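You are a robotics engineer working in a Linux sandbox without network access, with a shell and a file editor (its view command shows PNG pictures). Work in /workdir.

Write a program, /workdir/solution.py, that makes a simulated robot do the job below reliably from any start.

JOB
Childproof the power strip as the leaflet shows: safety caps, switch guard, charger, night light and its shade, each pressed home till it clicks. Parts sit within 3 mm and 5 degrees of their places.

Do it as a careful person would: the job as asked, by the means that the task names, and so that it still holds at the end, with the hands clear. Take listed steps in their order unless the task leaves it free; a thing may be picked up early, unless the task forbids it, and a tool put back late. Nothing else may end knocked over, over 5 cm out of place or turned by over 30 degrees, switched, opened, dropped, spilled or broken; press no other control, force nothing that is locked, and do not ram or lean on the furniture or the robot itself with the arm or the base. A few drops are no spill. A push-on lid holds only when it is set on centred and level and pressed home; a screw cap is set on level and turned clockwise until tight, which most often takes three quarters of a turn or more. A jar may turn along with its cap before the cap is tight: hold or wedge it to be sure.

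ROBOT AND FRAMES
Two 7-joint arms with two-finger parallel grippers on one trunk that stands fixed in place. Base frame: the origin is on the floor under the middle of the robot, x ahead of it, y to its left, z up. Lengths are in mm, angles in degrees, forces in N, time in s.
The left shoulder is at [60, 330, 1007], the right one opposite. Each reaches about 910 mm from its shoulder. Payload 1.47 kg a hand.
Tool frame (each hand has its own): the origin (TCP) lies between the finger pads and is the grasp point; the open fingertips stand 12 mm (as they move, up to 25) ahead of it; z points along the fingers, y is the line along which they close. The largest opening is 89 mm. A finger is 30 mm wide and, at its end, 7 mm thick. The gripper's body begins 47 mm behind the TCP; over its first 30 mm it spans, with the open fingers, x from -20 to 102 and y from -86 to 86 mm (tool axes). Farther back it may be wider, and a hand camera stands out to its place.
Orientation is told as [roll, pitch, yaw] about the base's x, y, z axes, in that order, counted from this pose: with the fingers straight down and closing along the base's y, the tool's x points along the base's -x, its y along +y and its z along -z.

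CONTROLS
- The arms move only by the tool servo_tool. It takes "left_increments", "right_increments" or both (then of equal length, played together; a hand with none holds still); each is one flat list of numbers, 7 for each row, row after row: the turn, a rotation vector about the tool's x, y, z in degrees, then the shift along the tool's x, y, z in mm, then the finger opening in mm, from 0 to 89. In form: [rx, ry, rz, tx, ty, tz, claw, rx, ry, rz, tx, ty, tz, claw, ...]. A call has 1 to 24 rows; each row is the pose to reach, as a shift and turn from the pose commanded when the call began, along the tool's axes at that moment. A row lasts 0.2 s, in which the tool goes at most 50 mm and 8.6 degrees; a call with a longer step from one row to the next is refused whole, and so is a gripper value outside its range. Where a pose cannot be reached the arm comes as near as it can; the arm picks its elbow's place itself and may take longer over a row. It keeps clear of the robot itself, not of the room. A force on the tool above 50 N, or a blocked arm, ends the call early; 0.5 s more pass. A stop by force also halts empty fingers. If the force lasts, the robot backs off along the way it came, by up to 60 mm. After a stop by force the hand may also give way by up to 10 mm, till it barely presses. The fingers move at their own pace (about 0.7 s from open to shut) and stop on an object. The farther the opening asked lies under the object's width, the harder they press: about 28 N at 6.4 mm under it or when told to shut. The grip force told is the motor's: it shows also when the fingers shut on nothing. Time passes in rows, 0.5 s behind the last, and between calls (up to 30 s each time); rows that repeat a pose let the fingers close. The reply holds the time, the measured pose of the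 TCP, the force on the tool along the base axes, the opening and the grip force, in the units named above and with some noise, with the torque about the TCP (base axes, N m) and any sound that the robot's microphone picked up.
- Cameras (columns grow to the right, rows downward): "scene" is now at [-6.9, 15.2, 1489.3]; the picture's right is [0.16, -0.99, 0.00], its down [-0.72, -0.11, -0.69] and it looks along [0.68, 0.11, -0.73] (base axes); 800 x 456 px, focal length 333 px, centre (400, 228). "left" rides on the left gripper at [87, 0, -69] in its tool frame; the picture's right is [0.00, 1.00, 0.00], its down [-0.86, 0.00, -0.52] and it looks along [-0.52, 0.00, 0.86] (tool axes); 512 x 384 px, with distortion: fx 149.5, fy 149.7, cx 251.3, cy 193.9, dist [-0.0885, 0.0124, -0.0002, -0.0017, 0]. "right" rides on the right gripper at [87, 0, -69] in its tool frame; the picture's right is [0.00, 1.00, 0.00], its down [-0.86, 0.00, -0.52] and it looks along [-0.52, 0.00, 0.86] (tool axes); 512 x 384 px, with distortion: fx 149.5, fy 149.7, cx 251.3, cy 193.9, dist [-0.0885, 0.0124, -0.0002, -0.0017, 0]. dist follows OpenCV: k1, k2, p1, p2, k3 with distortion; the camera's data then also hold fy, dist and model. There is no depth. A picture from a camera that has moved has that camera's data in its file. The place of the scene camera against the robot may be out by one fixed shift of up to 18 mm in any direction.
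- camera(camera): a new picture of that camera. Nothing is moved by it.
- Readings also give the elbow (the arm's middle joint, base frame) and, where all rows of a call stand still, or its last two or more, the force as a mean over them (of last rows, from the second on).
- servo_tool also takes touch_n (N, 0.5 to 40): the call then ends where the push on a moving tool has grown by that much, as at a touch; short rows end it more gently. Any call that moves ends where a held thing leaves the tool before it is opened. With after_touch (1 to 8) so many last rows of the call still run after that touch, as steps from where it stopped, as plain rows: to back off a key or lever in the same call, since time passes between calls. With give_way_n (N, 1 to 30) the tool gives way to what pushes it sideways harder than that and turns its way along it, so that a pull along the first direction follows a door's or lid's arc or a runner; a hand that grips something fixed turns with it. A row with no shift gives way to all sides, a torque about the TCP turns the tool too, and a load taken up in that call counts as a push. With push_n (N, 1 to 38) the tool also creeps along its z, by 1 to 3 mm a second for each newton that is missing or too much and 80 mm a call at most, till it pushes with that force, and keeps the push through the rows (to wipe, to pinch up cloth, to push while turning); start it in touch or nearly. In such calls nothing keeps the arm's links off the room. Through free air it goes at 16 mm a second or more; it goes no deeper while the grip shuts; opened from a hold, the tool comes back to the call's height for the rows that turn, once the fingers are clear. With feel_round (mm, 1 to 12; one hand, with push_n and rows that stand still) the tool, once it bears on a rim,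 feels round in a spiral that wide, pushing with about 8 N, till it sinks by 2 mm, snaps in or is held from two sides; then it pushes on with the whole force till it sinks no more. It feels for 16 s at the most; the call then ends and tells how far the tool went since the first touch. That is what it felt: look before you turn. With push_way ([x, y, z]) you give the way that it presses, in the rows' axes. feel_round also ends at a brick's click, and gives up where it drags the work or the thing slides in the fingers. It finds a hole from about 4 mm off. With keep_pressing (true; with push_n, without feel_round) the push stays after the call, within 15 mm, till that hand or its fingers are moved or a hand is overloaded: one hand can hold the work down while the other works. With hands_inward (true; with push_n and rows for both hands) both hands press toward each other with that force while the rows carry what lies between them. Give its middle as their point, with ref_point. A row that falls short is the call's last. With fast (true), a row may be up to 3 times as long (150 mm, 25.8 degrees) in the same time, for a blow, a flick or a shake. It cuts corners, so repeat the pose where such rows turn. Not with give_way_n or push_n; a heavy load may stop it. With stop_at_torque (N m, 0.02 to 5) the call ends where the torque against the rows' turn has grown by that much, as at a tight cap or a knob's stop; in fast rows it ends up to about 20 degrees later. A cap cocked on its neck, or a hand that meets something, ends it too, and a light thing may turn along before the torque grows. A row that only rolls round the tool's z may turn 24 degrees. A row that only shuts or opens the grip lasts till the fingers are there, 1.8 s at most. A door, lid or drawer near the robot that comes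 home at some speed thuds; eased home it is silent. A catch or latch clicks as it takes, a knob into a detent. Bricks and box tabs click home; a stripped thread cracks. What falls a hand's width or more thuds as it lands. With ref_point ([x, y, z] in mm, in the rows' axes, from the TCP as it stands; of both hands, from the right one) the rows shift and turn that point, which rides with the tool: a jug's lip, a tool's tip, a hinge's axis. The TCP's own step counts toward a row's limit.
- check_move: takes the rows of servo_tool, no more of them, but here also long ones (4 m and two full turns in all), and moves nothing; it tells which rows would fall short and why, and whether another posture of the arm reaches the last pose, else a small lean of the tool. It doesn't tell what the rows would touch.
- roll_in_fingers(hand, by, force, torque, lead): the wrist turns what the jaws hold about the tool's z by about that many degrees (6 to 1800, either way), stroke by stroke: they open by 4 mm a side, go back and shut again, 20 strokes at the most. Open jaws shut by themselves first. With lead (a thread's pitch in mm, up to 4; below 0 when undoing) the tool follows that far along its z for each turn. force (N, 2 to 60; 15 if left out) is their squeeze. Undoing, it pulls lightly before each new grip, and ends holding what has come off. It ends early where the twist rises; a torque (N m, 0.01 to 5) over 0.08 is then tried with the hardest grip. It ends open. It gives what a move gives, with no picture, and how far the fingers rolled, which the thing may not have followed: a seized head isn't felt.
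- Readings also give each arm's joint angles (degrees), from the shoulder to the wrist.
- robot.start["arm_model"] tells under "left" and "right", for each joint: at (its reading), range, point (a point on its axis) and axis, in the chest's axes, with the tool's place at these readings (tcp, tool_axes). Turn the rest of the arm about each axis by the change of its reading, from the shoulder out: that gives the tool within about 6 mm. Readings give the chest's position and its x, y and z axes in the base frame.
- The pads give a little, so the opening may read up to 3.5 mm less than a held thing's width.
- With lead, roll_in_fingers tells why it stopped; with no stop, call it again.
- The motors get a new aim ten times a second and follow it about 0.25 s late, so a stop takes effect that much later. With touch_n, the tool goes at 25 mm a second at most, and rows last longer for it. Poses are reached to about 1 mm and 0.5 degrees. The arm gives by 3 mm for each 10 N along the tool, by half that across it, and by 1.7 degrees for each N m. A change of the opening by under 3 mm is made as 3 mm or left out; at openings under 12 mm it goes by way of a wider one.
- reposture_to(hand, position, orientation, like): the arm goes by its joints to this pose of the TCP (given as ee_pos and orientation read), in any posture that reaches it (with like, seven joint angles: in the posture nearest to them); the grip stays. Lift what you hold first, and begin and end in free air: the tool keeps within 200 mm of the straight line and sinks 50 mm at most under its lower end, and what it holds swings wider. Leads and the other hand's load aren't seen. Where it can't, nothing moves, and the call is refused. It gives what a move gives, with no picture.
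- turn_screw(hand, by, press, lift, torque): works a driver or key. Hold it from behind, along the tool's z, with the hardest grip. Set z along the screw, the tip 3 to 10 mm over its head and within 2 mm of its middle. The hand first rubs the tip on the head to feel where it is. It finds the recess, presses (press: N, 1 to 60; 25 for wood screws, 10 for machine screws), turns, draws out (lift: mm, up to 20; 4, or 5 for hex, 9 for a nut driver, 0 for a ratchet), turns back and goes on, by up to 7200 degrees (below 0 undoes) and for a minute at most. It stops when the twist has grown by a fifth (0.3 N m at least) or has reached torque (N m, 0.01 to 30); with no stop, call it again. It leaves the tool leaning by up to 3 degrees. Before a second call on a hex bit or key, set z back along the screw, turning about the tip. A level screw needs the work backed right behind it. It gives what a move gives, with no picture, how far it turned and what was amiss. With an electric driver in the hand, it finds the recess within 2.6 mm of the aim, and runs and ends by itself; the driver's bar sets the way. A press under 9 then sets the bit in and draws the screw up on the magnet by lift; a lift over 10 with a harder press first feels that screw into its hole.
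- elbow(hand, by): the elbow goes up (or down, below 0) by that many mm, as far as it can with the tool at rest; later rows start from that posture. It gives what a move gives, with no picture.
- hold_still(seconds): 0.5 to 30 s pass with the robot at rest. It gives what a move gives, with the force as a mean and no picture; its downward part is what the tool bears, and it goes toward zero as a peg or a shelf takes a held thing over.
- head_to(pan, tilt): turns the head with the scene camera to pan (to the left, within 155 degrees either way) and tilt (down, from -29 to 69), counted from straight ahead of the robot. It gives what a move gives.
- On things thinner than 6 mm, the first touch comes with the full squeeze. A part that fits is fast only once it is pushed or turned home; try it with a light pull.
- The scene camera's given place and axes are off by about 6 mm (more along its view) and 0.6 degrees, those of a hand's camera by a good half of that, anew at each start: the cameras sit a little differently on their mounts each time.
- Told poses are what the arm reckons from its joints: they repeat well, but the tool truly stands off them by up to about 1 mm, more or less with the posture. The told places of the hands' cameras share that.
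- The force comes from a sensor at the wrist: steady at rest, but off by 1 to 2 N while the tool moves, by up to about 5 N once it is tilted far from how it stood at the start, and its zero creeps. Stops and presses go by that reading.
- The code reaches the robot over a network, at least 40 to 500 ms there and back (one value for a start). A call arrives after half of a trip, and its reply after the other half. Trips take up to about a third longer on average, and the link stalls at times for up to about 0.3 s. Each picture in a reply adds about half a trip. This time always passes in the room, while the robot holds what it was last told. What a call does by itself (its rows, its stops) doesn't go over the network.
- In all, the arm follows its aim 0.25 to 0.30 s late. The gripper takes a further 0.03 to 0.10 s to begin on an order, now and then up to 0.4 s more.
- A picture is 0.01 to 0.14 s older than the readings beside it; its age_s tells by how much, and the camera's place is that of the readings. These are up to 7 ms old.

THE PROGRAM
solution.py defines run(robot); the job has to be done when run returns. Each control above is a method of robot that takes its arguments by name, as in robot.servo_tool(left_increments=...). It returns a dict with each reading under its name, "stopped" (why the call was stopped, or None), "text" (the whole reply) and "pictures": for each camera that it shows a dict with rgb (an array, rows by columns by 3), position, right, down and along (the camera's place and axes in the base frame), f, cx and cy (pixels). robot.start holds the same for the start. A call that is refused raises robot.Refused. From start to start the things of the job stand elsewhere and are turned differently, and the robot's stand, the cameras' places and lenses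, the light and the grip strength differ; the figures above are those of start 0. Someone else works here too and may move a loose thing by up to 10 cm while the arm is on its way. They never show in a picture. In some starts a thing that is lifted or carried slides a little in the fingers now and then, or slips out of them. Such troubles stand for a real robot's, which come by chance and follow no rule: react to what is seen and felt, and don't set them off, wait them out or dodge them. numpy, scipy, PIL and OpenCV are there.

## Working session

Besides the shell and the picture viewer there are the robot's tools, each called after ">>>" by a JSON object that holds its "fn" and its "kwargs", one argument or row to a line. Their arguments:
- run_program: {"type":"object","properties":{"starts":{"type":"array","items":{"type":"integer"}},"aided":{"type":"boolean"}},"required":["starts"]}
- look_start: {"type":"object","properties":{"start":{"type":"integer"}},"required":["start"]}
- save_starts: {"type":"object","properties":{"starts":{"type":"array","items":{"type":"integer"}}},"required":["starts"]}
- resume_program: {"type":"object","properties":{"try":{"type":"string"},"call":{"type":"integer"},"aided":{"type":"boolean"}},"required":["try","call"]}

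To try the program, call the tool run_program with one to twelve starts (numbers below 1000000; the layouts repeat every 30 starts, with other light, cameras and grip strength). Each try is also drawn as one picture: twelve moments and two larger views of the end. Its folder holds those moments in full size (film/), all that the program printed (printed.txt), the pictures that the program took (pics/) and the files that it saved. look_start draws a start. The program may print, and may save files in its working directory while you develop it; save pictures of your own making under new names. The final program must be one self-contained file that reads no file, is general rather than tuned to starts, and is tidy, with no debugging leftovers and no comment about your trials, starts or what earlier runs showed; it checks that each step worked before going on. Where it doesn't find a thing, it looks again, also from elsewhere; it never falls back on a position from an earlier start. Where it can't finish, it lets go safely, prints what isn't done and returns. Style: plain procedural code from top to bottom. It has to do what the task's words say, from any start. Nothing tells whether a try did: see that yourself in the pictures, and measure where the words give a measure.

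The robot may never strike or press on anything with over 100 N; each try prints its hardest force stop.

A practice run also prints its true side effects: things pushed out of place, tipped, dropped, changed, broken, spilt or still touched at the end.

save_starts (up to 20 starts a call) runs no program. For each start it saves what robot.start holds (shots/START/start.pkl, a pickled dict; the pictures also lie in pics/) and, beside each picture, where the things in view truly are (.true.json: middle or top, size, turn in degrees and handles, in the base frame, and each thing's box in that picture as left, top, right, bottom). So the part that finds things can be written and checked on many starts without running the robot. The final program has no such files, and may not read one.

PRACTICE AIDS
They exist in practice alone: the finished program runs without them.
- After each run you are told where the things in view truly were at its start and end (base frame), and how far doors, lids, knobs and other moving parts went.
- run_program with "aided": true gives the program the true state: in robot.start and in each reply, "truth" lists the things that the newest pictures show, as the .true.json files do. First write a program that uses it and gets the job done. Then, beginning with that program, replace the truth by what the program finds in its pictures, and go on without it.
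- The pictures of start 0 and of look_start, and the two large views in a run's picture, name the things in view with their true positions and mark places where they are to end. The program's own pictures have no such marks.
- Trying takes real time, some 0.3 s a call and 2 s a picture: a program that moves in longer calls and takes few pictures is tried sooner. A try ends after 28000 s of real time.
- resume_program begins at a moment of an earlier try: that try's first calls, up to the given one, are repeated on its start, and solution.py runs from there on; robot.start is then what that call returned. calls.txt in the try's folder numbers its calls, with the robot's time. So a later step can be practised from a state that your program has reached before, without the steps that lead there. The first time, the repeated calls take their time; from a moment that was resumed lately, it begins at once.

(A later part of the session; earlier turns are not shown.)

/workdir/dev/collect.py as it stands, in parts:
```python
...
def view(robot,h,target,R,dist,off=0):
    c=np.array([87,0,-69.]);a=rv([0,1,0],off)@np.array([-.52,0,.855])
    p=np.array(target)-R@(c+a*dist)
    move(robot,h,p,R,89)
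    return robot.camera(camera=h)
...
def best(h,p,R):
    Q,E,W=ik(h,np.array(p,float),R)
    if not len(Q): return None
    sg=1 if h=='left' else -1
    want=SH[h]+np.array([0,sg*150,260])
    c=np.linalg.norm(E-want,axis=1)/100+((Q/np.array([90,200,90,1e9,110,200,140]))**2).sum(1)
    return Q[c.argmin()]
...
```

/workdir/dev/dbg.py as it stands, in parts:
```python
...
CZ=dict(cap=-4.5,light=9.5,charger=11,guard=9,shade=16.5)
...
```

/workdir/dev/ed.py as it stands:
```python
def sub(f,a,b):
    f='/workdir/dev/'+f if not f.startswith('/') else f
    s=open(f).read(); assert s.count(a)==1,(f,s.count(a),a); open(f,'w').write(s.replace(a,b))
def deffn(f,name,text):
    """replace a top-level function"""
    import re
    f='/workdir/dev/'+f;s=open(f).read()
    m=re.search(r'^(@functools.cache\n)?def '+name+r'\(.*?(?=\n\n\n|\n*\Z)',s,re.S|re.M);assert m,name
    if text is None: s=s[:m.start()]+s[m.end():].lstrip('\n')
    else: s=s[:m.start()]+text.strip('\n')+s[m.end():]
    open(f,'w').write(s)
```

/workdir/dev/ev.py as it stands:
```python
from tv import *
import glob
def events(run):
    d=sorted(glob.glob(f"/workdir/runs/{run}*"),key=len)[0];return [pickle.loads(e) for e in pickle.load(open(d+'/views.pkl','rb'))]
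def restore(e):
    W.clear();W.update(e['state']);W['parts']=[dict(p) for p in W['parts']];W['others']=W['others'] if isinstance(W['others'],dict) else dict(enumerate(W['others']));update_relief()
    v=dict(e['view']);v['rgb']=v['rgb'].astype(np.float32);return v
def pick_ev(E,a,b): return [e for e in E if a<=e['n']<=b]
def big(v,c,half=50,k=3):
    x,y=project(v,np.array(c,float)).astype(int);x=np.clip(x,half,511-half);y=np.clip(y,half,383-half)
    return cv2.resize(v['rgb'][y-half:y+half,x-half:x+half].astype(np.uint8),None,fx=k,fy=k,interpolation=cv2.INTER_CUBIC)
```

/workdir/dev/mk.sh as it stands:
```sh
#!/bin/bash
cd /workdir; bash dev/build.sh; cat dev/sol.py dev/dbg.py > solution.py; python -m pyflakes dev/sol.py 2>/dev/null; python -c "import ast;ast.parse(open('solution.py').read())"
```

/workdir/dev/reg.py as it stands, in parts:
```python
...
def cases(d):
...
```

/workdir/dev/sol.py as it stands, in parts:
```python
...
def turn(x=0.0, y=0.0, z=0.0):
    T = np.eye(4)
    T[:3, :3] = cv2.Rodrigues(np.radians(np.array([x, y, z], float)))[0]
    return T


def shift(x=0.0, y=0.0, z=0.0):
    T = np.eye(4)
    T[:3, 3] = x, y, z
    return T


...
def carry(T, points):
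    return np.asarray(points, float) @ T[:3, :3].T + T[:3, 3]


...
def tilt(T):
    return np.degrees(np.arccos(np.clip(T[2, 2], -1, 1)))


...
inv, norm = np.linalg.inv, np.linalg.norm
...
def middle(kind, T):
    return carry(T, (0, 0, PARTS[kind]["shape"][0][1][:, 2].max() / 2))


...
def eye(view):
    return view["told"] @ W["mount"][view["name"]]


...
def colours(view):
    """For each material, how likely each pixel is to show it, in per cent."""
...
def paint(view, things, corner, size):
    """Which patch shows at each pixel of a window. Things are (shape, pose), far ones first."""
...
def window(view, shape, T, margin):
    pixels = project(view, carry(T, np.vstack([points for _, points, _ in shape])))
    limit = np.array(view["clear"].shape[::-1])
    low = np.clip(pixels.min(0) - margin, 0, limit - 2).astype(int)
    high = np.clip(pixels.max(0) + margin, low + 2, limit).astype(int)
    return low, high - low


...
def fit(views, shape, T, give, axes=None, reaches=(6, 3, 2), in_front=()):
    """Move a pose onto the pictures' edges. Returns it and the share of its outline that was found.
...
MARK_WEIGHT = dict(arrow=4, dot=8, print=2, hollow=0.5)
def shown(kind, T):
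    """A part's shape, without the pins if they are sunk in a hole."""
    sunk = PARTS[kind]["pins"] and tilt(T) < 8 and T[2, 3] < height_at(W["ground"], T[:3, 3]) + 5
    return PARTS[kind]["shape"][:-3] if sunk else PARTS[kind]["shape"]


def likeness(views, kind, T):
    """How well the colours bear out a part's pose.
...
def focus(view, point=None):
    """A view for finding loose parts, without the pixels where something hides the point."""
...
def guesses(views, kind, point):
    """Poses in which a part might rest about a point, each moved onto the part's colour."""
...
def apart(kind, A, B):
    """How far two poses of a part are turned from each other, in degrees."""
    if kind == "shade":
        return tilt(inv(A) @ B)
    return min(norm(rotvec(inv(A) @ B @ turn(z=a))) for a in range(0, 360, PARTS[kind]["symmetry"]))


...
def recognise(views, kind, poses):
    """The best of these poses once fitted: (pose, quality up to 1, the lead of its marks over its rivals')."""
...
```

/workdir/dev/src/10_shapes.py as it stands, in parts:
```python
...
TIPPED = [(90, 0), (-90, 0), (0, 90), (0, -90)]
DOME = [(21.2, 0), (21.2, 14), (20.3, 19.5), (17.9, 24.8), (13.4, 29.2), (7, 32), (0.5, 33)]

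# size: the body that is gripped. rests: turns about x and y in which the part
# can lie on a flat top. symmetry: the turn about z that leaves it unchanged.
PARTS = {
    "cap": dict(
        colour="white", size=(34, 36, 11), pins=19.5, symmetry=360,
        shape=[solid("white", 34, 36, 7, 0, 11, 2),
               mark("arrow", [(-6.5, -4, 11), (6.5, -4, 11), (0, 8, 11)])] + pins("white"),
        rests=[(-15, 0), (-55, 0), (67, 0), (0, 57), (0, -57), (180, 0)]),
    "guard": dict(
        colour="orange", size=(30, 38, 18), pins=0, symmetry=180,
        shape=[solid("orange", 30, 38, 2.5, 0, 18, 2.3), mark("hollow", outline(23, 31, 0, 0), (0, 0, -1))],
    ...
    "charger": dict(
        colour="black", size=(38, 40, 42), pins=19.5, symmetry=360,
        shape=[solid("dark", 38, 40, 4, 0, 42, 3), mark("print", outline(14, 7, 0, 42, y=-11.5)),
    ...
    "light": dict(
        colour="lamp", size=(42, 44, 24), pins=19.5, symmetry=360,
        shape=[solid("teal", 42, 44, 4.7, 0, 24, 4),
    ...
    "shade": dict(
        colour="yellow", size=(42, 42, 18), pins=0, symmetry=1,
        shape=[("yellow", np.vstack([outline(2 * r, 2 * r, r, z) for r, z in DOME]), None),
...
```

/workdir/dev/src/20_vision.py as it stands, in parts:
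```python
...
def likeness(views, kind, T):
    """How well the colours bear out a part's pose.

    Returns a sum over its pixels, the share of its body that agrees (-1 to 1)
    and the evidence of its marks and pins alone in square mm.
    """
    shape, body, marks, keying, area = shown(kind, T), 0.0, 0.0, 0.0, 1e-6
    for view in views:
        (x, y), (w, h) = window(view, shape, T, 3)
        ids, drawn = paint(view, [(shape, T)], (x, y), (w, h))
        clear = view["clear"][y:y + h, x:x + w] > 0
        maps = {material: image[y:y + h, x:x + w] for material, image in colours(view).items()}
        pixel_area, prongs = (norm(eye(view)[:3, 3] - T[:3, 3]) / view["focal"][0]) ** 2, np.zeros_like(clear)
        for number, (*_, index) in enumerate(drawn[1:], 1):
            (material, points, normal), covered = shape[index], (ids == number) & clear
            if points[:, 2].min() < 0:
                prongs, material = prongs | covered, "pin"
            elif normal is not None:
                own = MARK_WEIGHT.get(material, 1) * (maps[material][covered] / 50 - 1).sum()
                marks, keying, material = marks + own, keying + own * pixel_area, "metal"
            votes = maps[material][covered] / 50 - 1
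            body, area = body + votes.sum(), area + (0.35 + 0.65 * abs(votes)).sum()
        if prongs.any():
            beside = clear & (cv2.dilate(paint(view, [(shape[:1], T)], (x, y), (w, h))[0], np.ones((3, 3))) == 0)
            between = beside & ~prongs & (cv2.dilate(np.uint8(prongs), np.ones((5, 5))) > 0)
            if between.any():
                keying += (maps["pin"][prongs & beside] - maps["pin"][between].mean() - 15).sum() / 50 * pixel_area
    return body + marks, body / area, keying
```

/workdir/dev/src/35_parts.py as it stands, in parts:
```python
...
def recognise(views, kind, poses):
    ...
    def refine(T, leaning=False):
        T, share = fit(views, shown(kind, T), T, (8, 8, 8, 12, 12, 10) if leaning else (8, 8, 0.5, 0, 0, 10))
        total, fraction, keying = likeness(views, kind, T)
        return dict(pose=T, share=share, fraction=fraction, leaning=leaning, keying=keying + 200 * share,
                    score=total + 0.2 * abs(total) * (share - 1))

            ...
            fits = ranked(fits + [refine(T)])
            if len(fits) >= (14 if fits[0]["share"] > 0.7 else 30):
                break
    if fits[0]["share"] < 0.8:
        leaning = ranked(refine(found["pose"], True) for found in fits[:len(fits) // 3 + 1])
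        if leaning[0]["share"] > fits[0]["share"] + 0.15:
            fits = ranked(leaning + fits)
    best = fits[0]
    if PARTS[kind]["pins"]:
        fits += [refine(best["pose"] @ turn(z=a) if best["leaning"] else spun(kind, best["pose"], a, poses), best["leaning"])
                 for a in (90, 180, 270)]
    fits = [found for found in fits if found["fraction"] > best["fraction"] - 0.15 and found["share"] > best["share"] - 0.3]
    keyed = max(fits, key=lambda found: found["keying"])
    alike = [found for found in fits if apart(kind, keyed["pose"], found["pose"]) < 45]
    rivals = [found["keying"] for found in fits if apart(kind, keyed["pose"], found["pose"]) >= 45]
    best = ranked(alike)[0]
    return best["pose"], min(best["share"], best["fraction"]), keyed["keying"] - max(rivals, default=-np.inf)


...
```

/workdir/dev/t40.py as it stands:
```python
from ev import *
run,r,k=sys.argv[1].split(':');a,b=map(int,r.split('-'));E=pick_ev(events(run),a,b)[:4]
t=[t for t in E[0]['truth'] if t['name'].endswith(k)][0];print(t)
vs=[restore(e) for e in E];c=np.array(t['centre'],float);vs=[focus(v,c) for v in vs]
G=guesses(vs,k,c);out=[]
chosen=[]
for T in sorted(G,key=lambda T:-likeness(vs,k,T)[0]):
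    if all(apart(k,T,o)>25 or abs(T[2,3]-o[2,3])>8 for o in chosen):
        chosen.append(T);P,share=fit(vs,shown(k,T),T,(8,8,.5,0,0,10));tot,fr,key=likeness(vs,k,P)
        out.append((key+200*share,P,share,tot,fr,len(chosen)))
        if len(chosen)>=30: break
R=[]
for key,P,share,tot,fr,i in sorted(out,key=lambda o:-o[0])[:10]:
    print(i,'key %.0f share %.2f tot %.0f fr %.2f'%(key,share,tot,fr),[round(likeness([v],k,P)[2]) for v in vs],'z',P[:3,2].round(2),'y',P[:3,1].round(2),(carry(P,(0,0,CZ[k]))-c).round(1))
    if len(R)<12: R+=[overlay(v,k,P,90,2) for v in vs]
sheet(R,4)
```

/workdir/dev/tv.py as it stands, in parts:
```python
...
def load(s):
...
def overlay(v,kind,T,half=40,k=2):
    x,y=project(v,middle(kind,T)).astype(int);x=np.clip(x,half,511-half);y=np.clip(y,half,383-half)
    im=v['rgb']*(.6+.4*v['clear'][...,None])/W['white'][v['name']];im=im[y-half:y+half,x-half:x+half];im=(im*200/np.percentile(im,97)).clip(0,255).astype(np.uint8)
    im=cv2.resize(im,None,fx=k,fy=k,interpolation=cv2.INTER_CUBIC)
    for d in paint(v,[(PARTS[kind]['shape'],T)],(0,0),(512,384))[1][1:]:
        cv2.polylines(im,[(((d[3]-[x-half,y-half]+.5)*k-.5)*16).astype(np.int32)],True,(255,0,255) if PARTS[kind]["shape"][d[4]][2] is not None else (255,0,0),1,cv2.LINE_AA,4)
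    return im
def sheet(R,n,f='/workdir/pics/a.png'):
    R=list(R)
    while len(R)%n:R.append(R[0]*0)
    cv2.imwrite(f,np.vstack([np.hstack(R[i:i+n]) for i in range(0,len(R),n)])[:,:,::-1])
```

View /workdir/pics/a.png

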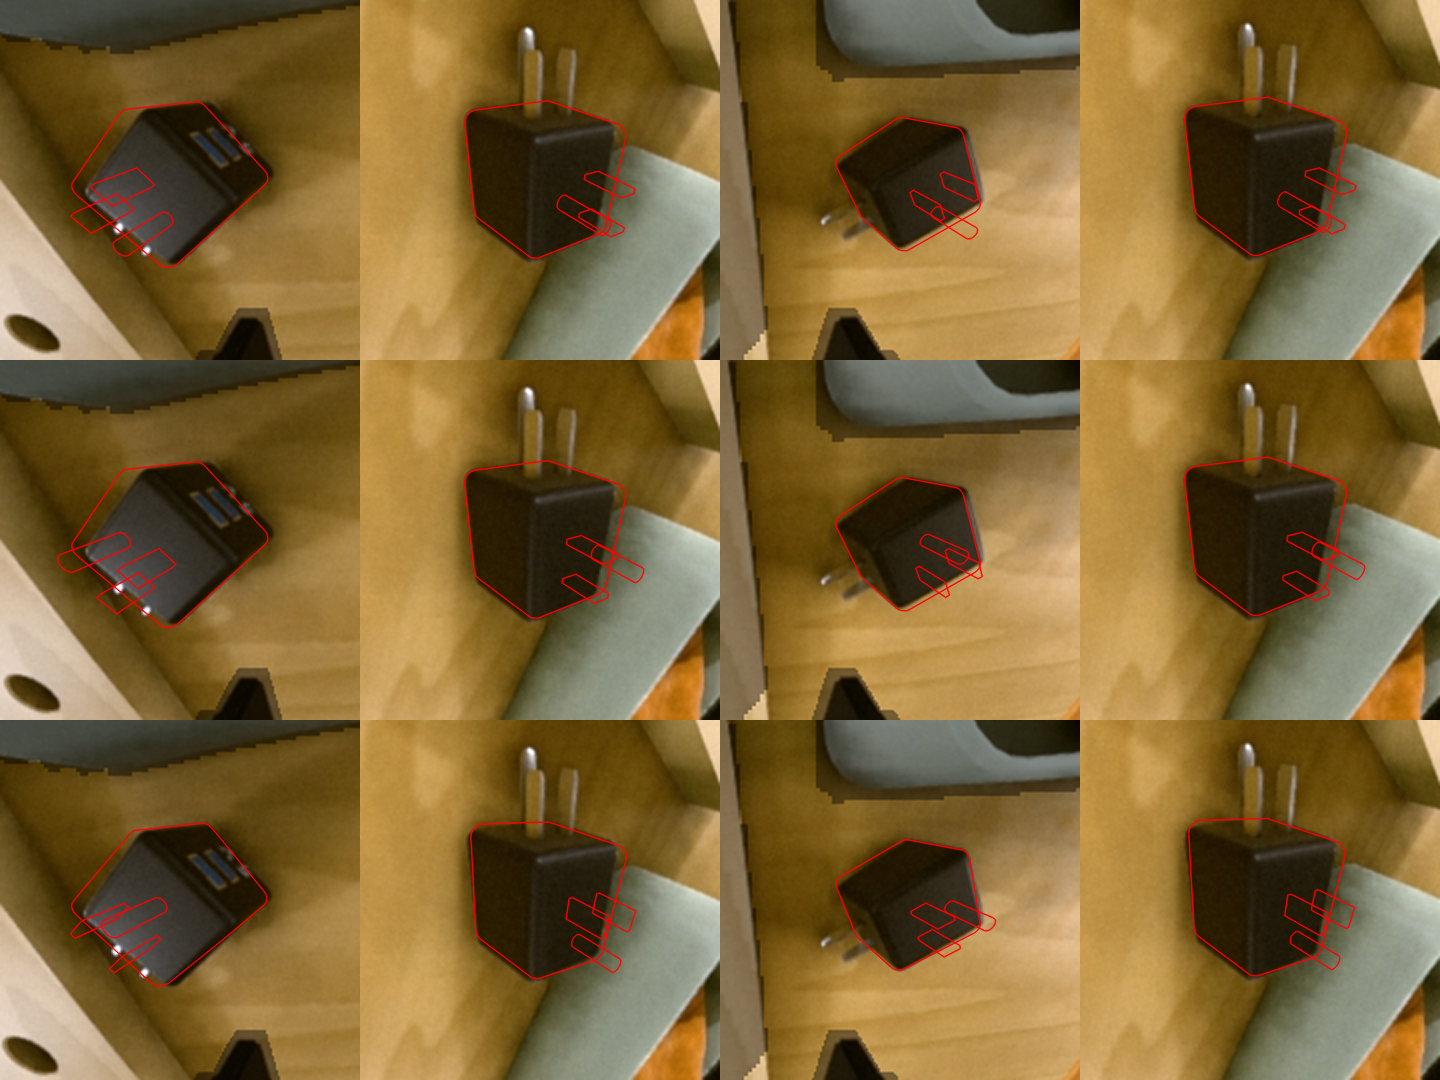

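```bash
cd /workdir/dev; cat >> t40.py <<'E'
P1=recognise(vs[:1],k,guesses(vs[:1],k,c))[0]
P,share=fit(vs,shown(k,P1),P1,(8,8,.5,0,0,10));print('true',share,likeness(vs,k,P),[np.round(likeness([v],k,P),1) for v in vs],P[:3,2],P[:3,1],middle(k,P))
for i,T in enumerate(sorted(G,key=lambda T:-likeness(vs,k,T)[0])):
    if apart(k,T,P)<30: print(i,round(apart(k,T,P)),np.round(likeness(vs,k,T),1),middle(k,T))
print([ (round(likeness(vs,k,T)[0]),round(tilt(T))) for T in chosen])
sheet([overlay(v,k,P,90,2) for v in vs]+[big(dict(v,rgb=np.dstack([v['maps']['dark'],v['maps']['pin'],v['maps']['port']]).astype(float)*2.55*(.4+.6*v['clear'][...,None])),c,90,2) for v in vs],4)
E
python t40.py 023_start113:170-185:charger | tail -8
```

```text
10 key -39 share 0.34 tot 8925 fr 0.63 [-15, -37, -19, -37] z [-0.  0. -1.] y [-0.61  0.79  0.  ] [ 5.8 -7.9 10.8]
17 key -72 share 0.16 tot 7729 fr 0.54 [-36, -38, 10, -40] z [-0. -0. -1.] y [-0.61 -0.79  0.  ] [ 7.2 -7.2 10.7]
true 0.8277153558052435 (np.float64(8533.419999999998), np.float64(0.6528723716315836), np.float64(-621.2545606244895)) [array([3186.5,    0.7,    5.2]), array([1801.4,    0.6, -197.5]), array([1724.5,    0.7, -232.4]), array([1821. ,    0.6, -196.6])] [-0.5   0.86 -0.01] [ 0.01 -0.01 -1.  ] [ 702.69 -407.58  759.89]
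21 15 [7510.5    0.6 -292.8] [ 706. -404.  760.]
44 1 [6641.4    0.5 -617.2] [ 706. -404.  760.]
64 15 [6104.6    0.5 -842.7] [ 706. -404.  760.]
105 30 [5202.2    0.4 -992.6] [ 706. -404.  760.]
[(8163, 90), (8153, 180), (8135, 180), (8101, 180), (8098, 180), (7897, 90), (7798, 90), (7601, 90), (7594, 180), (7587, 180), (7554, 180), (7551, 180), (7510, 90), (7509, 90), (7208, 90), (7087, 180), (6997, 180), (6855, 90), (6821, 90), (6666, 90), (6634, 90), (6502, 90), (6430, 90), (6422, 90), (6421, 90), (6375, 90), (6315, 90), (6263, 90), (6233, 90), (6202, 90)]
```

View /workdir/pics/a.png

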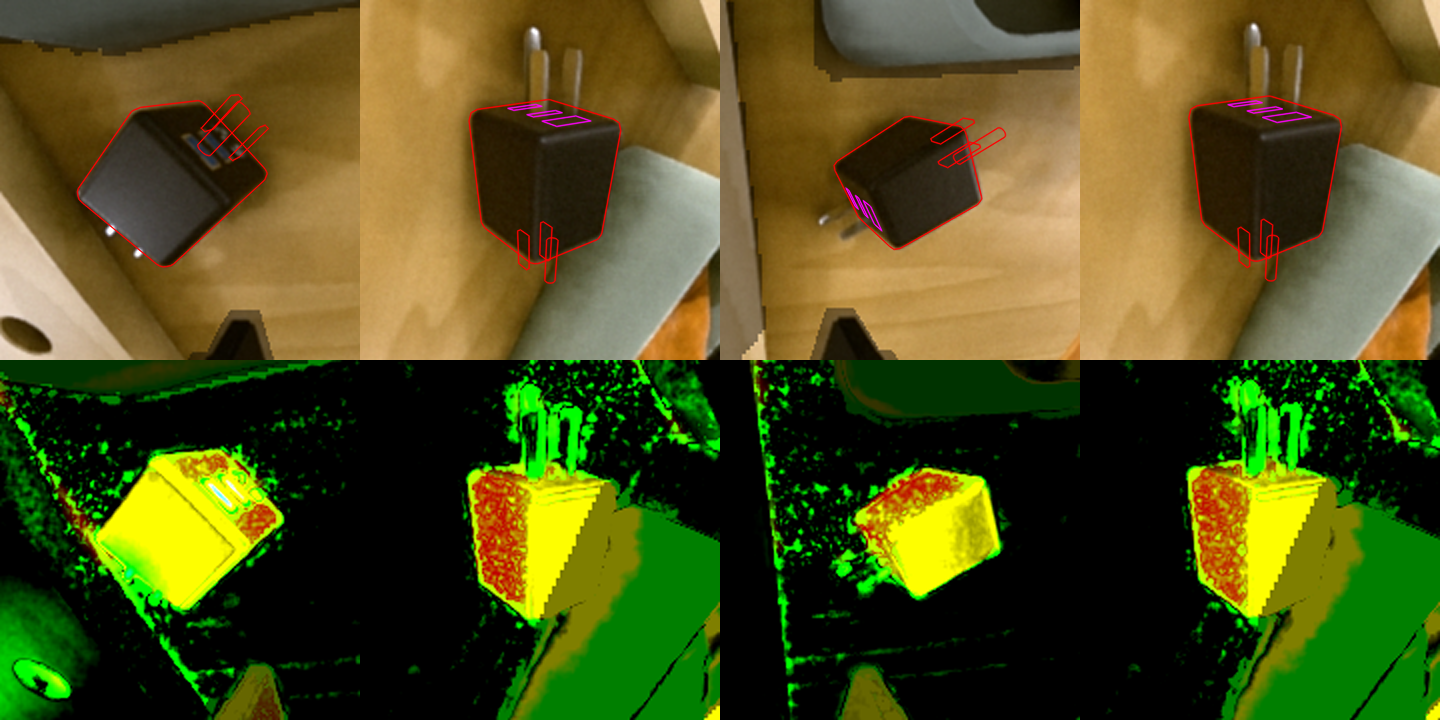

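```bash
cd /workdir/dev; python reg.py charger > /tmp/reg_before.txt 2>&1; python - <<'E'
from ed import *
deffn('src/35_parts.py','spun','''
def spun(kind, T, spin, rests):
    """A pose spun about the part's middle, and eased into one of the resting poses if that is like it."""
    centre = middle(kind, T)
    T = shift(*(centre - middle(kind, T @ spin))) @ T @ spin
    rest = min(rests, key=lambda P: apart(kind, P, T) + 4 * abs(middle(kind, P)[2] - centre[2]), default=T)
    return shift(*(centre - middle(kind, rest))[:2]) @ rest if apart(kind, rest, T) < 20 else T
''')
sub('src/35_parts.py','''    if PARTS[kind]["pins"]:
        fits += [refine(best["pose"] @ turn(z=a) if best["leaning"] else spun(kind, best["pose"], a, poses), best["leaning"])
                 for a in (90, 180, 270)]
''','''    rests = [] if best["leaning"] else poses
    fits += [refine(spun(kind, best["pose"], spin, rests), best["leaning"]) for spin in PARTS[kind]["spins"]]
''')
sub('src/10_shapes.py','''DOME = [''','''QUARTER_TURNS = [turn(z=angle) for angle in (90, 180, 270)]
CUBE_TURNS = [turn(*v) for v in Rotation.create_group("O").as_rotvec(degrees=True) if norm(v) > 1]
DOME = [''')
sub('src/10_shapes.py','''symmetry: the turn about z that leaves it unchanged.
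''','''symmetry: the turn about z that leaves it unchanged.
# spins: turns that leave its outline about the same, so that marks and pins decide.
''')
sub('src/10_shapes.py','size=(34, 36, 11), pins=19.5, symmetry=360,','size=(34, 36, 11), pins=19.5, symmetry=360, spins=QUARTER_TURNS,')
sub('src/10_shapes.py','size=(30, 38, 18), pins=0, symmetry=180,','size=(30, 38, 18), pins=0, symmetry=180, spins=[],')
sub('src/10_shapes.py','size=(38, 40, 42), pins=19.5, symmetry=360,','size=(38, 40, 42), pins=19.5, symmetry=360, spins=CUBE_TURNS,')
sub('src/10_shapes.py','size=(42, 44, 24), pins=19.5, symmetry=360,','size=(42, 44, 24), pins=19.5, symmetry=360, spins=QUARTER_TURNS,')
sub('src/10_shapes.py','size=(42, 42, 18), pins=0, symmetry=1,','size=(42, 42, 18), pins=0, symmetry=1, spins=[],')
E
bash mk.sh; python reg.py charger > /tmp/reg_after.txt 2>&1; cat /tmp/reg_before.txt; echo; cat /tmp/reg_after.txt
```

```text
BAD 018_start0:208-211 charger n2 [-0.1  0.6 -1.1] tilt 90/90 dy 179 q 0.81 lead 109
BAD 018_start1:229-237 charger n4 [ 2.  -0.6 -1.6] tilt 0/0 dy -1 q 0.56 lead 999
    018_start3:220-222 charger n2 [-0.7 -0.8 -1.1] tilt 77/77 dy 10 q 0.66 lead 63
BAD 018_start7:153-153 charger n1 [6.5 2.  4.8] tilt 90/175 dy -131 q 0.64 lead 1
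BAD 020_start44:258-276 charger n4 [-21.8   9.    3.3] tilt 90/180 dy -39 q 0.11 lead 39
BAD 020_start44:351-370 charger n4 [-8.9 -0.6  6.8] tilt 90/180 dy -177 q 0.27 lead 162
    020_start47:248-260 charger n4 [ 0.3  0.2 -0.4] tilt 180/179 dy -0 q 0.67 lead 32
    022_start67:176-178 charger n2 [-0.3  1.1 -0.1] tilt 90/90 dy -39 q 0.43 lead 4
BAD 022_start72:202-204 charger n2 [-2.2  0.7 -0.2] tilt 0/0 dy -0 q 0.68 lead 610
BAD 023_start113:171-184 charger n4 [ 5.  -8.7 10.3] tilt 90/180 dy -179 q 0.58 lead 27
BAD 023_start93:159-170 charger n4 [ 6.1  3.7 11.1] tilt 77/168 dy 126 q 0.46 lead 38
charger 65 bad 8 q 0.70 err 2.01

BAD 018_start0:208-211 charger n2 [-0.1  0.6 -1.1] tilt 90/90 dy 179 q 0.81 lead 8
BAD 018_start1:229-237 charger n4 [ 2.  -0.6 -1.6] tilt 0/0 dy -1 q 0.56 lead 999
    018_start3:220-222 charger n2 [-0.7 -0.8 -1.1] tilt 77/77 dy 10 q 0.66 lead 63
BAD 018_start7:153-153 charger n1 [-5.2  2.3 -4.1] tilt 90/99 dy 175 q 0.61 lead 62
BAD 020_start44:258-276 charger n4 [-20.5   8.8   3.3] tilt 90/180 dy -37 q 0.12 lead 38
BAD 020_start44:351-370 charger n4 [-10.2  -0.1   6.5] tilt 90/180 dy 90 q 0.20 lead 1
    020_start47:248-260 charger n4 [ 0.3  0.2 -0.4] tilt 180/179 dy -0 q 0.67 lead 32
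    022_start60:209-216 charger n4 [-1.   0.2  1.5] tilt 90/92 dy 19 q 0.83 lead 7
    022_start67:176-178 charger n2 [-0.3  1.1 -0.1] tilt 90/90 dy -39 q 0.43 lead 4
BAD 022_start72:202-204 charger n2 [-2.2  0.7 -0.2] tilt 0/0 dy -0 q 0.68 lead 610
BAD 023_start113:171-184 charger n4 [ 4.7 -9.2  9.5] tilt 90/180 dy -179 q 0.67 lead 16
    023_start113:195-204 charger n4 [ 0.3 -0.6  0.1] tilt 90/90 dy -0 q 0.71 lead 55
BAD 023_start93:159-170 charger n4 [ 6.3  2.5 11.7] tilt 77/162 dy -143 q 0.57 lead 26
charger 65 bad 8 q 0.70 err 1.98
```

```bash
cd /workdir/dev; cat > t41.py <<'E'
from ev import *
run,r,k=sys.argv[1].split(':');a,b=map(int,r.split('-'));E=pick_ev(events(run),a,b)[:4]
t=[t for t in E[0]['truth'] if t['name'].endswith(k)][0];print(t)
vs=[restore(e) for e in E];c=np.array(t['centre'],float);vs=[focus(v,c) for v in vs]
G=guesses(vs,k,c);P0=recognise(vs,k,G)[0];out=[]
for s in [np.eye(4)]+CUBE_TURNS:
    T=spun(k,P0,s,G);P,share=fit(vs,shown(k,T),T,(8,8,.5,0,0,10));tot,fr,key=likeness(vs,k,P)
    out.append((norm(carry(P,(0,0,CZ[k]))-c),key+200*share,P,share,tot,fr))
R=[]
for e,key,P,share,tot,fr in sorted(out,key=lambda o:o[0])[:4]:
    print('key %.0f share %.2f tot %.0f fr %.2f'%(key,share,tot,fr),[round(likeness([v],k,P)[2]) for v in vs],'z',P[:3,2].round(2),'y',P[:3,1].round(2),(carry(P,(0,0,CZ[k]))-c).round(1))
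    R+=[overlay(v,k,P,90,2) for v in vs]
sheet(R,4)
E
python t41.py 023_start113:170-185:charger
```

```text
{'name': 'wall charger', 'centre': [698.0, -398.0, 760.0], 'size': [38.0, 40.0, 62.0], 'yaw': 30.0, 'tilt': 90, 'foot_top_z': [740.0, 780.0]}
key -326 share 0.69 tot 9386 fr 0.63 [-281, -90, -17, -75] z [ 0.5  -0.87  0.  ] y [-0.87 -0.5   0.  ] [ 0.3 -0.8  0.1]
key -850 share 0.72 tot 9541 fr 0.64 [-263, -369, -55, -306] z [ 0.5  -0.87  0.  ] y [0.87 0.5  0.  ] [ 0.3 -0.8  0.1]
key -381 share 0.79 tot 9488 fr 0.65 [-237, -107, -42, -153] z [ 0.51 -0.86  0.  ] y [ 0. -0. -1.] [-0.3 -0.9  0.1]
key -394 share 0.82 tot 10106 fr 0.68 [31, -343, 55, -301] z [ 0.51 -0.86  0.  ] y [-0.  0.  1.] [-0.3 -1.   0.1]
```

View /workdir/pics/a.png

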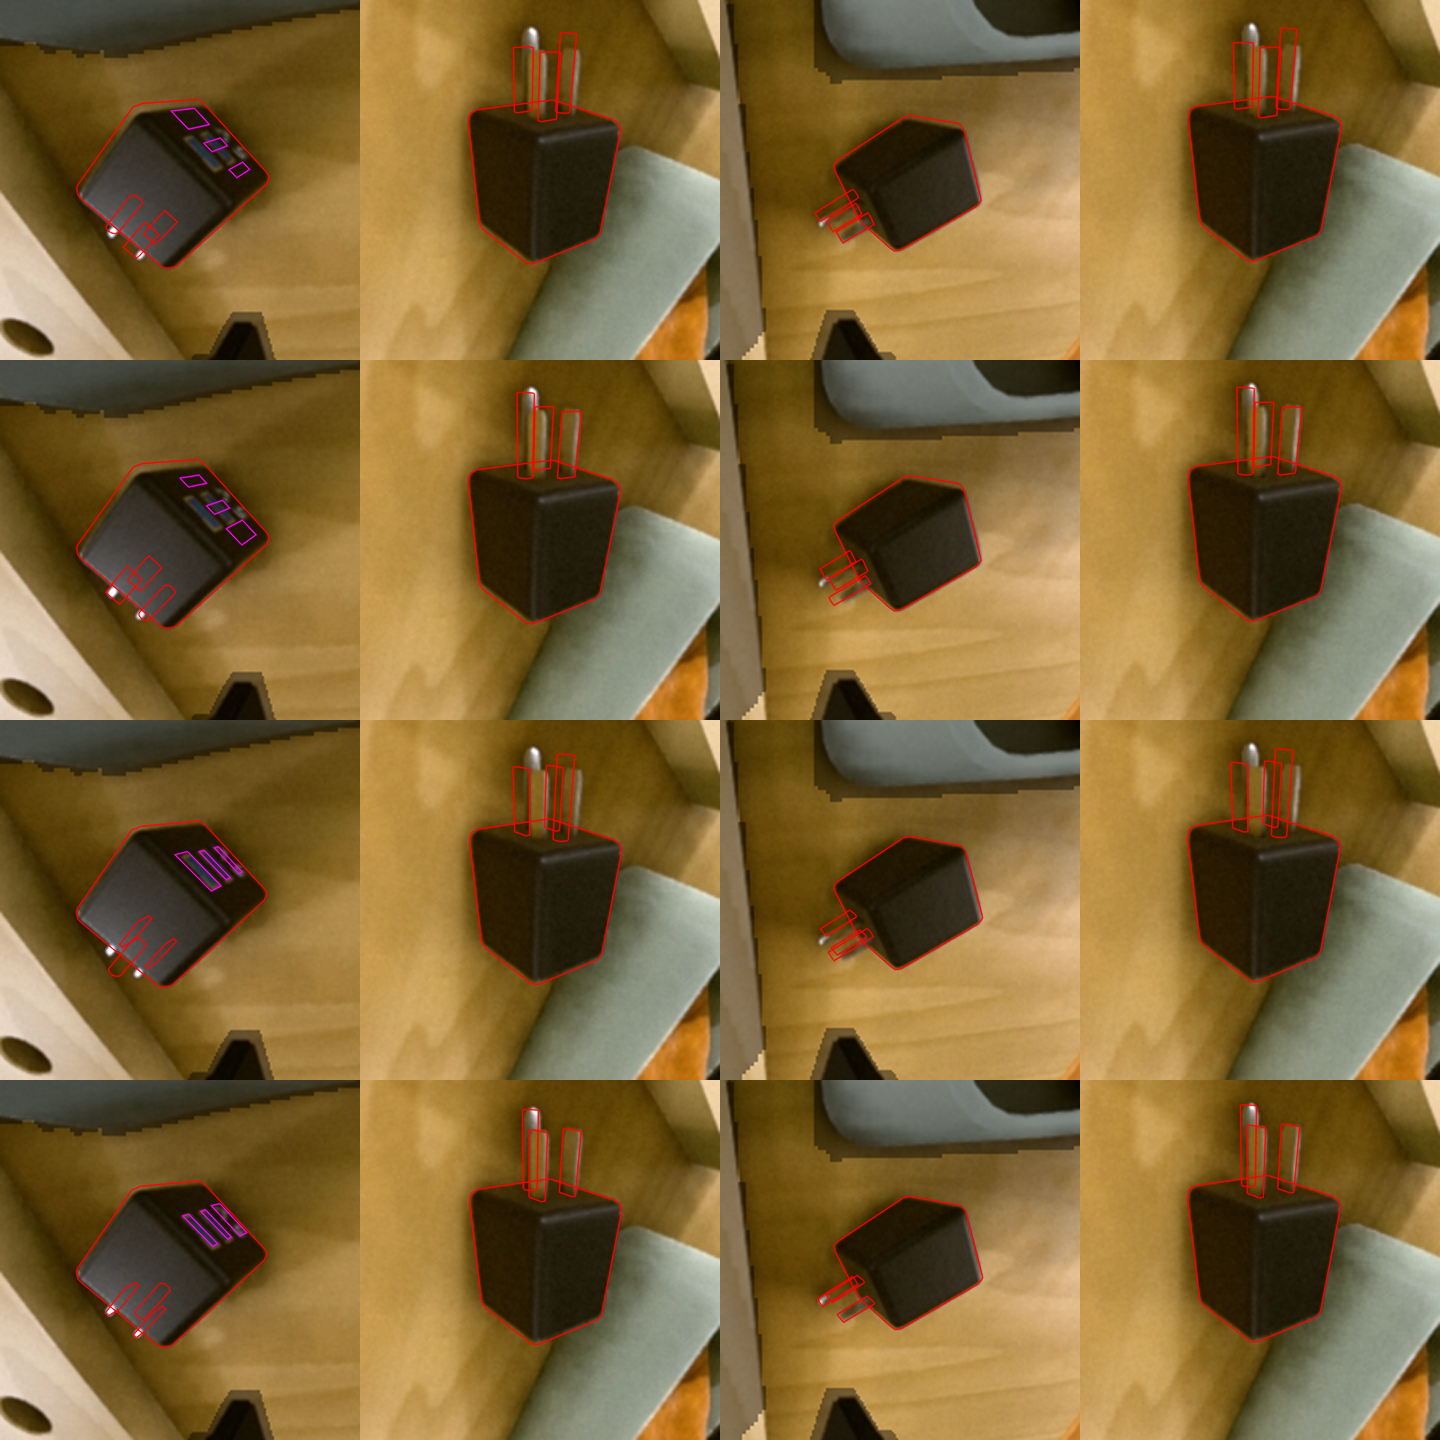

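```bash
cd /workdir/dev; cat > t42.py <<'E'
# cache candidate fits with the pieces of their keying evidence
from reg import *
import tv
def pieces(view,kind,T):
    shape=shown(kind,T);(x,y),(w,h)=window(view,shape,T,8)
    ids,drawn=paint(view,[(shape,T)],(x,y),(w,h));clear=view['clear'][y:y+h,x:x+w]>0
    maps={m:i[y:y+h,x:x+w] for m,i in colours(view).items()}
    pa=(norm(eye(view)[:3,3]-T[:3,3])/view['focal'][0])**2;prongs=np.zeros_like(clear);marks=0
    for number,(*_,index) in enumerate(drawn[1:],1):
        (material,points,normal),cov=shape[index],(ids==number)&clear
        if points[:,2].min()<0: prongs|=cov
        elif normal is not None: marks+=MARK_WEIGHT.get(material,1)*(maps[material][cov]/50-1).sum()*pa
    o=dict(marks=marks,area=0,mean=0,near=0,far=0,closed=0,cnear=0)
    if prongs.any():
        beside=clear&(cv2.dilate(paint(view,[(shape[:1],T)],(x,y),(w,h))[0],np.ones((3,3)))==0)
        d5=cv2.dilate(np.uint8(prongs),np.ones((5,5)))>0;d13=cv2.dilate(np.uint8(prongs),np.ones((13,13)))>0
        bt=beside&~prongs&d5;fr=beside&~d5&d13;on=prongs&beside
        if bt.any() and on.any():
            cl=cv2.morphologyEx(maps['pin'],cv2.MORPH_CLOSE,np.ones((5,5)))
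            o.update(area=on.sum()*pa,mean=maps['pin'][on].mean(),near=maps['pin'][bt].mean(),far=maps['pin'][fr].mean() if fr.any() else maps['pin'][bt].mean(),closed=cl[on].mean(),cnear=cl[bt].mean())
    return o
def work(d):
    res=[]
    for k,es,t in cases(d):
        if not PARTS[k]['pins']: continue
        vs=[restore(e) for e in es[:4]];c=np.array(t['centre'],float)+[3,-3,4];vs=[focus(v,c) for v in vs]
        if t['tilt']<8 and k=='cap': continue
        got={}
        def tr(frame,ev,arg):
            if frame.f_code.co_name!='recognise': return None
            frame.f_trace_lines=False
            def loc(frame,ev,arg):
                if ev=='return': got['fits']=frame.f_locals['fits']
                return loc
            return loc
        sys.settrace(tr);recognise(vs,k,guesses(vs,k,c));sys.settrace(None)
        F=[]
        for f in got['fits']:
            P=f['pose'];e=carry(P,(0,0,CZ[k]))-t['centre'];dy=(np.degrees(np.arctan2(P[1,0],P[0,0]))-t['yaw']+180)%360-180
            ok=norm(e)<4 and abs(tilt(P)-t['tilt'])<12 and (abs(dy)<20 or abs(P[2,0])>.93 and np.sign(P[2,0])!=0)
            F.append(dict(f,ok=ok,pieces=[pieces(v,k,P) for v in vs]))
        res.append((f"{os.path.basename(d)}:{es[0]['n']}-{es[-1]['n']}:{k}",k,t['tilt'],F))
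    return res
if __name__=='__main__':
    ds=[d for r in ['01[789]','0[2-9]'] for d in sorted(glob.glob(f'/workdir/runs/{r}*')) if os.path.exists(d+'/views.pkl')]
    pickle.dump(sum(Pool(2).map(work,ds,1),[]),open('/tmp/keys.pkl','wb'))
E
time python t42.py
cat > t43.py <<'E'
from ev import *
C=pickle.load(open('/tmp/keys.pkl','rb'))
V=dict(
 now=lambda p:p['area']*(p['mean']-p['near']-15)/50,
 clip=lambda p:max(p['area']*(p['mean']-p['near']-15)/50,-30),
 far=lambda p:p['area']*(p['mean']-p['far']-15)/50,
 mix=lambda p:p['area']*(p['mean']-(p['far']+p['near'])/2-15)/50,
 closed=lambda p:p['area']*(p['closed']-p['near']-15)/50,
 cc=lambda p:p['area']*(p['closed']-p['cnear']-15)/50,
 cmix=lambda p:p['area']*(p['closed']-(p['far']+p['cnear'])/2-20)/50,
 cmix2=lambda p:p['area']*((p['closed']+p['mean'])/2-(p['far']+p['near'])/2-20)/50,
 cfar=lambda p:p['area']*(p['closed']-p['far']-25)/50)
for name,f in V.items():
  for ws in (200,400):
    s={};bad=[]
    for id,k,tl,F in C:
        if not any(x['ok'] for x in F): continue
        key=[sum(p['marks']+f(p) for p in x['pieces'])+ws*x['share'] for x in F];i=int(np.argmax(key))
        lead=key[i]-max([kk for kk,x in zip(key,F) if apart(k,F[i]['pose'],x['pose'])>=45],default=-1e9)
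        ok=any(x['ok'] and apart(k,F[i]['pose'],x['pose'])<45 for x in F)
        r=s.setdefault(k,[0,0,0,0]);r[0]+=1;r[1]+=not ok;r[2]+=(not ok and lead>80);r[3]+=ok and lead<80
        if not ok: bad.append(id.replace('_start',':')+f'({lead:.0f})')
    print(name,ws,s,*bad)
print('no ok:',[c[0] for c in C if not any(x['ok'] for x in c[3])])
E
python t43.py
```

```text
now 200 {'cap': [112, 1, np.int64(0), np.int64(2)], 'charger': [62, 3, np.int64(0), np.int64(5)], 'light': [64, 0, 0, np.int64(2)]} 018:0:208-211:charger(8) 023:113:171-184:charger(16) 023:91:105-111:cap(44) 023:93:159-170:charger(26)
now 400 {'cap': [112, 1, np.int64(0), np.int64(0)], 'charger': [62, 3, np.int64(0), np.int64(4)], 'light': [64, 1, np.int64(0), np.int64(0)]} 018:0:208-211:charger(13) 020:40:423-426:light(3) 023:113:171-184:charger(22) 023:91:105-111:cap(18) 023:93:159-170:charger(47)
clip 200 {'cap': [112, 0, 0, np.int64(0)], 'charger': [62, 3, np.int64(0), np.int64(3)], 'light': [64, 0, 0, np.int64(2)]} 022:60:209-216:charger(66) 022:67:176-178:charger(1) 023:93:159-170:charger(21)
clip 400 {'cap': [112, 0, 0, np.int64(0)], 'charger': [62, 2, np.int64(0), np.int64(4)], 'light': [64, 0, 0, np.int64(1)]} 022:60:209-216:charger(39) 023:93:159-170:charger(39)
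far 200 {'cap': [112, 0, 0, np.int64(1)], 'charger': [62, 1, np.int64(0), np.int64(4)], 'light': [64, 0, 0, np.int64(4)]} 023:93:159-170:charger(11)
far 400 {'cap': [112, 0, 0, np.int64(0)], 'charger': [62, 0, 0, np.int64(4)], 'light': [64, 1, np.int64(0), np.int64(2)]} 020:40:423-426:light(3)
mix 200 {'cap': [112, 0, 0, np.int64(1)], 'charger': [62, 3, np.int64(0), np.int64(3)], 'light': [64, 0, 0, np.int64(4)]} 018:0:208-211:charger(54) 023:113:171-184:charger(24) 023:93:159-170:charger(20)
mix 400 {'cap': [112, 0, 0, np.int64(0)], 'charger': [62, 3, np.int64(0), np.int64(2)], 'light': [64, 1, np.int64(0), np.int64(1)]} 018:0:208-211:charger(37) 020:40:423-426:light(3) 023:113:171-184:charger(25) 023:93:159-170:charger(39)
closed 200 {'cap': [112, 0, 0, np.int64(3)], 'charger': [62, 5, np.int64(1), np.int64(4)], 'light': [64, 0, 0, np.int64(3)]} 018:0:208-211:charger(54) 020:40:351-357:charger(96) 022:60:209-216:charger(1) 023:113:171-184:charger(35) 023:93:159-170:charger(12)
closed 400 {'cap': [112, 0, 0, np.int64(1)], 'charger': [62, 4, np.int64(0), np.int64(4)], 'light': [64, 1, np.int64(0), np.int64(0)]} 018:0:208-211:charger(58) 020:40:351-357:charger(37) 020:40:423-426:light(3) 023:113:171-184:charger(14) 023:93:159-170:charger(34)
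cc 200 {'cap': [112, 0, 0, np.int64(2)], 'charger': [62, 6, np.int64(0), np.int64(7)], 'light': [64, 0, 0, np.int64(3)]} 018:0:208-211:charger(6) 022:60:209-216:charger(33) 022:67:176-178:charger(29) 023:113:171-184:charger(16) 023:113:195-204:charger(40) 023:93:159-170:charger(11)
cc 400 {'cap': [112, 0, 0, np.int64(0)], 'charger': [62, 6, np.int64(0), np.int64(6)], 'light': [64, 1, np.int64(0), np.int64(1)]} 018:0:208-211:charger(40) 020:40:423-426:light(3) 022:60:209-216:charger(48) 022:67:176-178:charger(3) 023:113:171-184:charger(23) 023:113:195-204:charger(38) 023:93:159-170:charger(33)
cmix 200 {'cap': [112, 0, 0, np.int64(1)], 'charger': [62, 2, np.int64(0), np.int64(7)], 'light': [64, 0, 0, np.int64(2)]} 018:0:208-211:charger(19) 023:93:159-170:charger(8)
cmix 400 {'cap': [112, 0, 0, np.int64(0)], 'charger': [62, 2, np.int64(0), np.int64(6)], 'light': [64, 1, np.int64(0), np.int64(0)]} 018:0:208-211:charger(11) 020:40:423-426:light(6) 023:93:159-170:charger(29)
cmix2 200 {'cap': [112, 0, 0, np.int64(0)], 'charger': [62, 2, np.int64(0), np.int64(4)], 'light': [64, 0, 0, np.int64(3)]} 018:0:208-211:charger(77) 023:93:159-170:charger(15)
cmix2 400 {'cap': [112, 0, 0, np.int64(0)], 'charger': [62, 2, np.int64(0), np.int64(3)], 'light': [64, 1, np.int64(0), np.int64(1)]} 018:0:208-211:charger(62) 020:40:423-426:light(6) 023:93:159-170:charger(35)
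cfar 200 {'cap': [112, 0, 0, np.int64(1)], 'charger': [62, 1, np.int64(0), np.int64(6)], 'light': [64, 0, 0, np.int64(3)]} 018:0:208-211:charger(6)
cfar 400 {'cap': [112, 0, 0, np.int64(1)], 'charger': [62, 0, 0, np.int64(6)], 'light': [64, 1, np.int64(0), np.int64(1)]} 020:40:423-426:light(8)
no ok: ['018_start7:153-153:charger', '019_start36:55-55:cap', '020_start44:258-276:charger', '020_start44:351-370:charger', '020_start44:462-467:light', '021_start76:115-125:cap', '022_start60:126-128:cap']
real	2m30.109s
user	4m50.076s
sys	0m1.884s
```

```bash
cd /workdir/dev; python - <<'E'
from ed import *
sub('src/20_vision.py','window(view, shape, T, 3)','window(view, shape, T, 8)')
sub('src/20_vision.py','''            between = beside & ~prongs & (cv2.dilate(np.uint8(prongs), np.ones((5, 5))) > 0)
            if between.any():
                keying += (maps["pin"][prongs & beside] - maps["pin"][between].mean() - 15).sum() / 50 * pixel_area
''','''            near, far = (cv2.dilate(np.uint8(prongs), np.ones((size, size))) > 0 for size in (5, 13))
            usual = maps["pin"][beside & far & ~near]
            if len(usual):
                keying += (maps["pin"][prongs & beside] - usual.mean() - 15).sum() / 50 * pixel_area
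''')
sub('src/35_parts.py','keying + 200 * share','keying + 300 * share')
E
bash mk.sh; time python reg.py 2>&1 | cut -c1-140
```

```text
    017_start5:69-71 cap n2 [ 0.3 -0.4  0.6] tilt 57/57 dy 1 q 0.91 lead 77
    018_start0:208-211 charger n2 [ 0.3  0.1 -1.5] tilt 90/90 dy -91 q 0.85 lead 53
BAD 018_start1:56-59 cap n2 [ 2.7  0.9 -0.8] tilt 16/15 dy -0 q 0.69 lead 305
BAD 018_start1:229-237 charger n4 [ 2.  -0.6 -1.6] tilt 0/0 dy -1 q 0.56 lead 976
BAD 018_start1:273-284 light n4 [ 1.7  1.8 -0.5] tilt 48/48 dy 0 q 0.63 lead 112
BAD 018_start3:268-270 light n2 [2.1 0.5 1. ] tilt 46/46 dy -3 q 0.49 lead 339
BAD 018_start7:153-153 charger n1 [-5.2  2.3 -4.1] tilt 90/99 dy 175 q 0.61 lead 20
    018_start9:76-84 cap n4 [-0.3  0.9  1. ] tilt 57/57 dy -0 q 0.45 lead 377
BAD 019_start32:514-520 shade n3 [-0.1 -0.4  0.9] tilt 64/60 dy -0 q 0.88 lead 999
BAD 019_start36:55-55 cap n1 [ 4.6 -0.  -9.1] tilt 55/50 dy 1 q 0.76 lead 62
BAD 020_start40:423-426 light n2 [-0.2 -0.4 -0. ] tilt 37/44 dy -7 q 0.47 lead 27
    020_start44:190-192 guard n2 [-0.6  1.1  0. ] tilt 90/90 dy 0 q 0.78 lead 24
BAD 020_start44:258-276 charger n4 [-20.5   8.8   3.3] tilt 90/180 dy -37 q 0.12 lead 17
BAD 020_start44:351-370 charger n4 [-10.5   0.2   6.5] tilt 90/180 dy -90 q 0.22 lead 3
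BAD 020_start44:462-467 light n3 [-0.8  1.8 -5.7] tilt 87/90 dy 174 q 0.31 lead 94
    020_start44:537-540 shade n2 [-0.1  0.1  0.8] tilt 24/25 dy 0 q 0.82 lead 45
BAD 020_start44:642-646 shade n2 [ 1.   1.9 -0.8] tilt 134/143 dy 0 q 0.80 lead 999
BAD 020_start44:684-687 shade n2 [0.6 3.  0.2] tilt 134/135 dy -0 q 0.66 lead 294
BAD 020_start44:724-727 shade n2 [ 0.4  2.1 -1.1] tilt 180/180 dy 0 q 0.84 lead 614
BAD 020_start44:784-788 shade n2 [-1.1  1.9  0.7] tilt 134/134 dy -0 q 0.76 lead 397
    020_start47:248-260 charger n4 [ 0.3  0.2 -0.4] tilt 180/179 dy -0 q 0.67 lead 42
BAD 020_start47:455-468 shade n4 [ -0.7 -10.4   0.9] tilt 64/60 dy 0 q 0.36 lead 208
BAD 021_start76:115-125 cap n4 [ 27.7 -26.2  -2.5] tilt 67/55 dy -147 q -0.20 lead 38
BAD 021_start76:195-198 guard n2 [ 2.  -1.5 -0.1] tilt 0/0 dy 0 q 0.76 lead 999
    021_start78:217-220 light n2 [-0.1  0.2 -0.2] tilt 90/90 dy -0 q 0.85 lead 72
BAD 021_start81:31-33 cap n2 [0.5 2.2 1.2] tilt 57/57 dy -0 q 0.83 lead 192
BAD 022_start60:37-39 cap n2 [-0.4 -2.3  1. ] tilt 0/0 dy -0 q 0.89 lead 259
BAD 022_start60:59-61 cap n2 [-0.4 -2.3  1.7] tilt 0/0 dy 1 q 0.77 lead 273
BAD 022_start60:126-128 cap n2 [-1.5 -3.5  1.4] tilt 55/55 dy -1 q 0.79 lead 343
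BAD 022_start60:184-187 guard n2 [-2.1 -2.3  0.8] tilt 0/0 dy -1 q 0.74 lead 251
BAD 022_start60:302-304 shade n2 [-1.  -3.   1.2] tilt 0/0 dy 0 q 0.87 lead 999
BAD 022_start64:125-127 cap n2 [0.1 1.  2.3] tilt 1/11 dy -2 q 0.57 lead 101
    022_start67:176-178 charger n2 [-0.3  1.1 -0.1] tilt 90/90 dy -39 q 0.43 lead 62
    022_start68:174-177 charger n2 [-0.4  0.1 -0.2] tilt 90/90 dy -0 q 0.87 lead 52
BAD 022_start72:155-159 guard n2 [-1.6  1.8  0.6] tilt 0/0 dy -0 q 0.78 lead 999
BAD 022_start72:202-204 charger n2 [-2.2  0.7 -0.2] tilt 0/0 dy -0 q 0.68 lead 594
BAD 022_start85:236-239 light n2 [-2.3  2.1 -0.6] tilt 90/90 dy -5 q 0.85 lead 496
BAD 022_start88:89-91 cap n2 [1.4 1.  1.8] tilt 67/67 dy -2 q 0.66 lead 219
BAD 023_start117:152-154 cap n2 [-1.  -0.3 -0. ] tilt 57/57 dy -3 q 0.59 lead 196
    023_start91:239-241 light n2 [-0.5 -0.4 -0. ] tilt 90/90 dy 0 q 0.85 lead 16
    023_start93:159-170 charger n4 [-0.4 -0.7 -0.1] tilt 77/78 dy 4 q 0.59 lead 12
BAD 023_start93:233-235 light n2 [1.9 0.4 0.8] tilt 46/46 dy 4 q 0.58 lead 383
cap 228 bad 10 q 0.82 err 1.36
guard 57 bad 3 q 0.92 err 1.14
charger 65 bad 5 q 0.70 err 1.60
light 65 bad 6 q 0.75 err 1.03
shade 64 bad 7 q 0.87 err 1.68
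real	3m22.850s
user	6m33.018s
sys	0m2.019s
```

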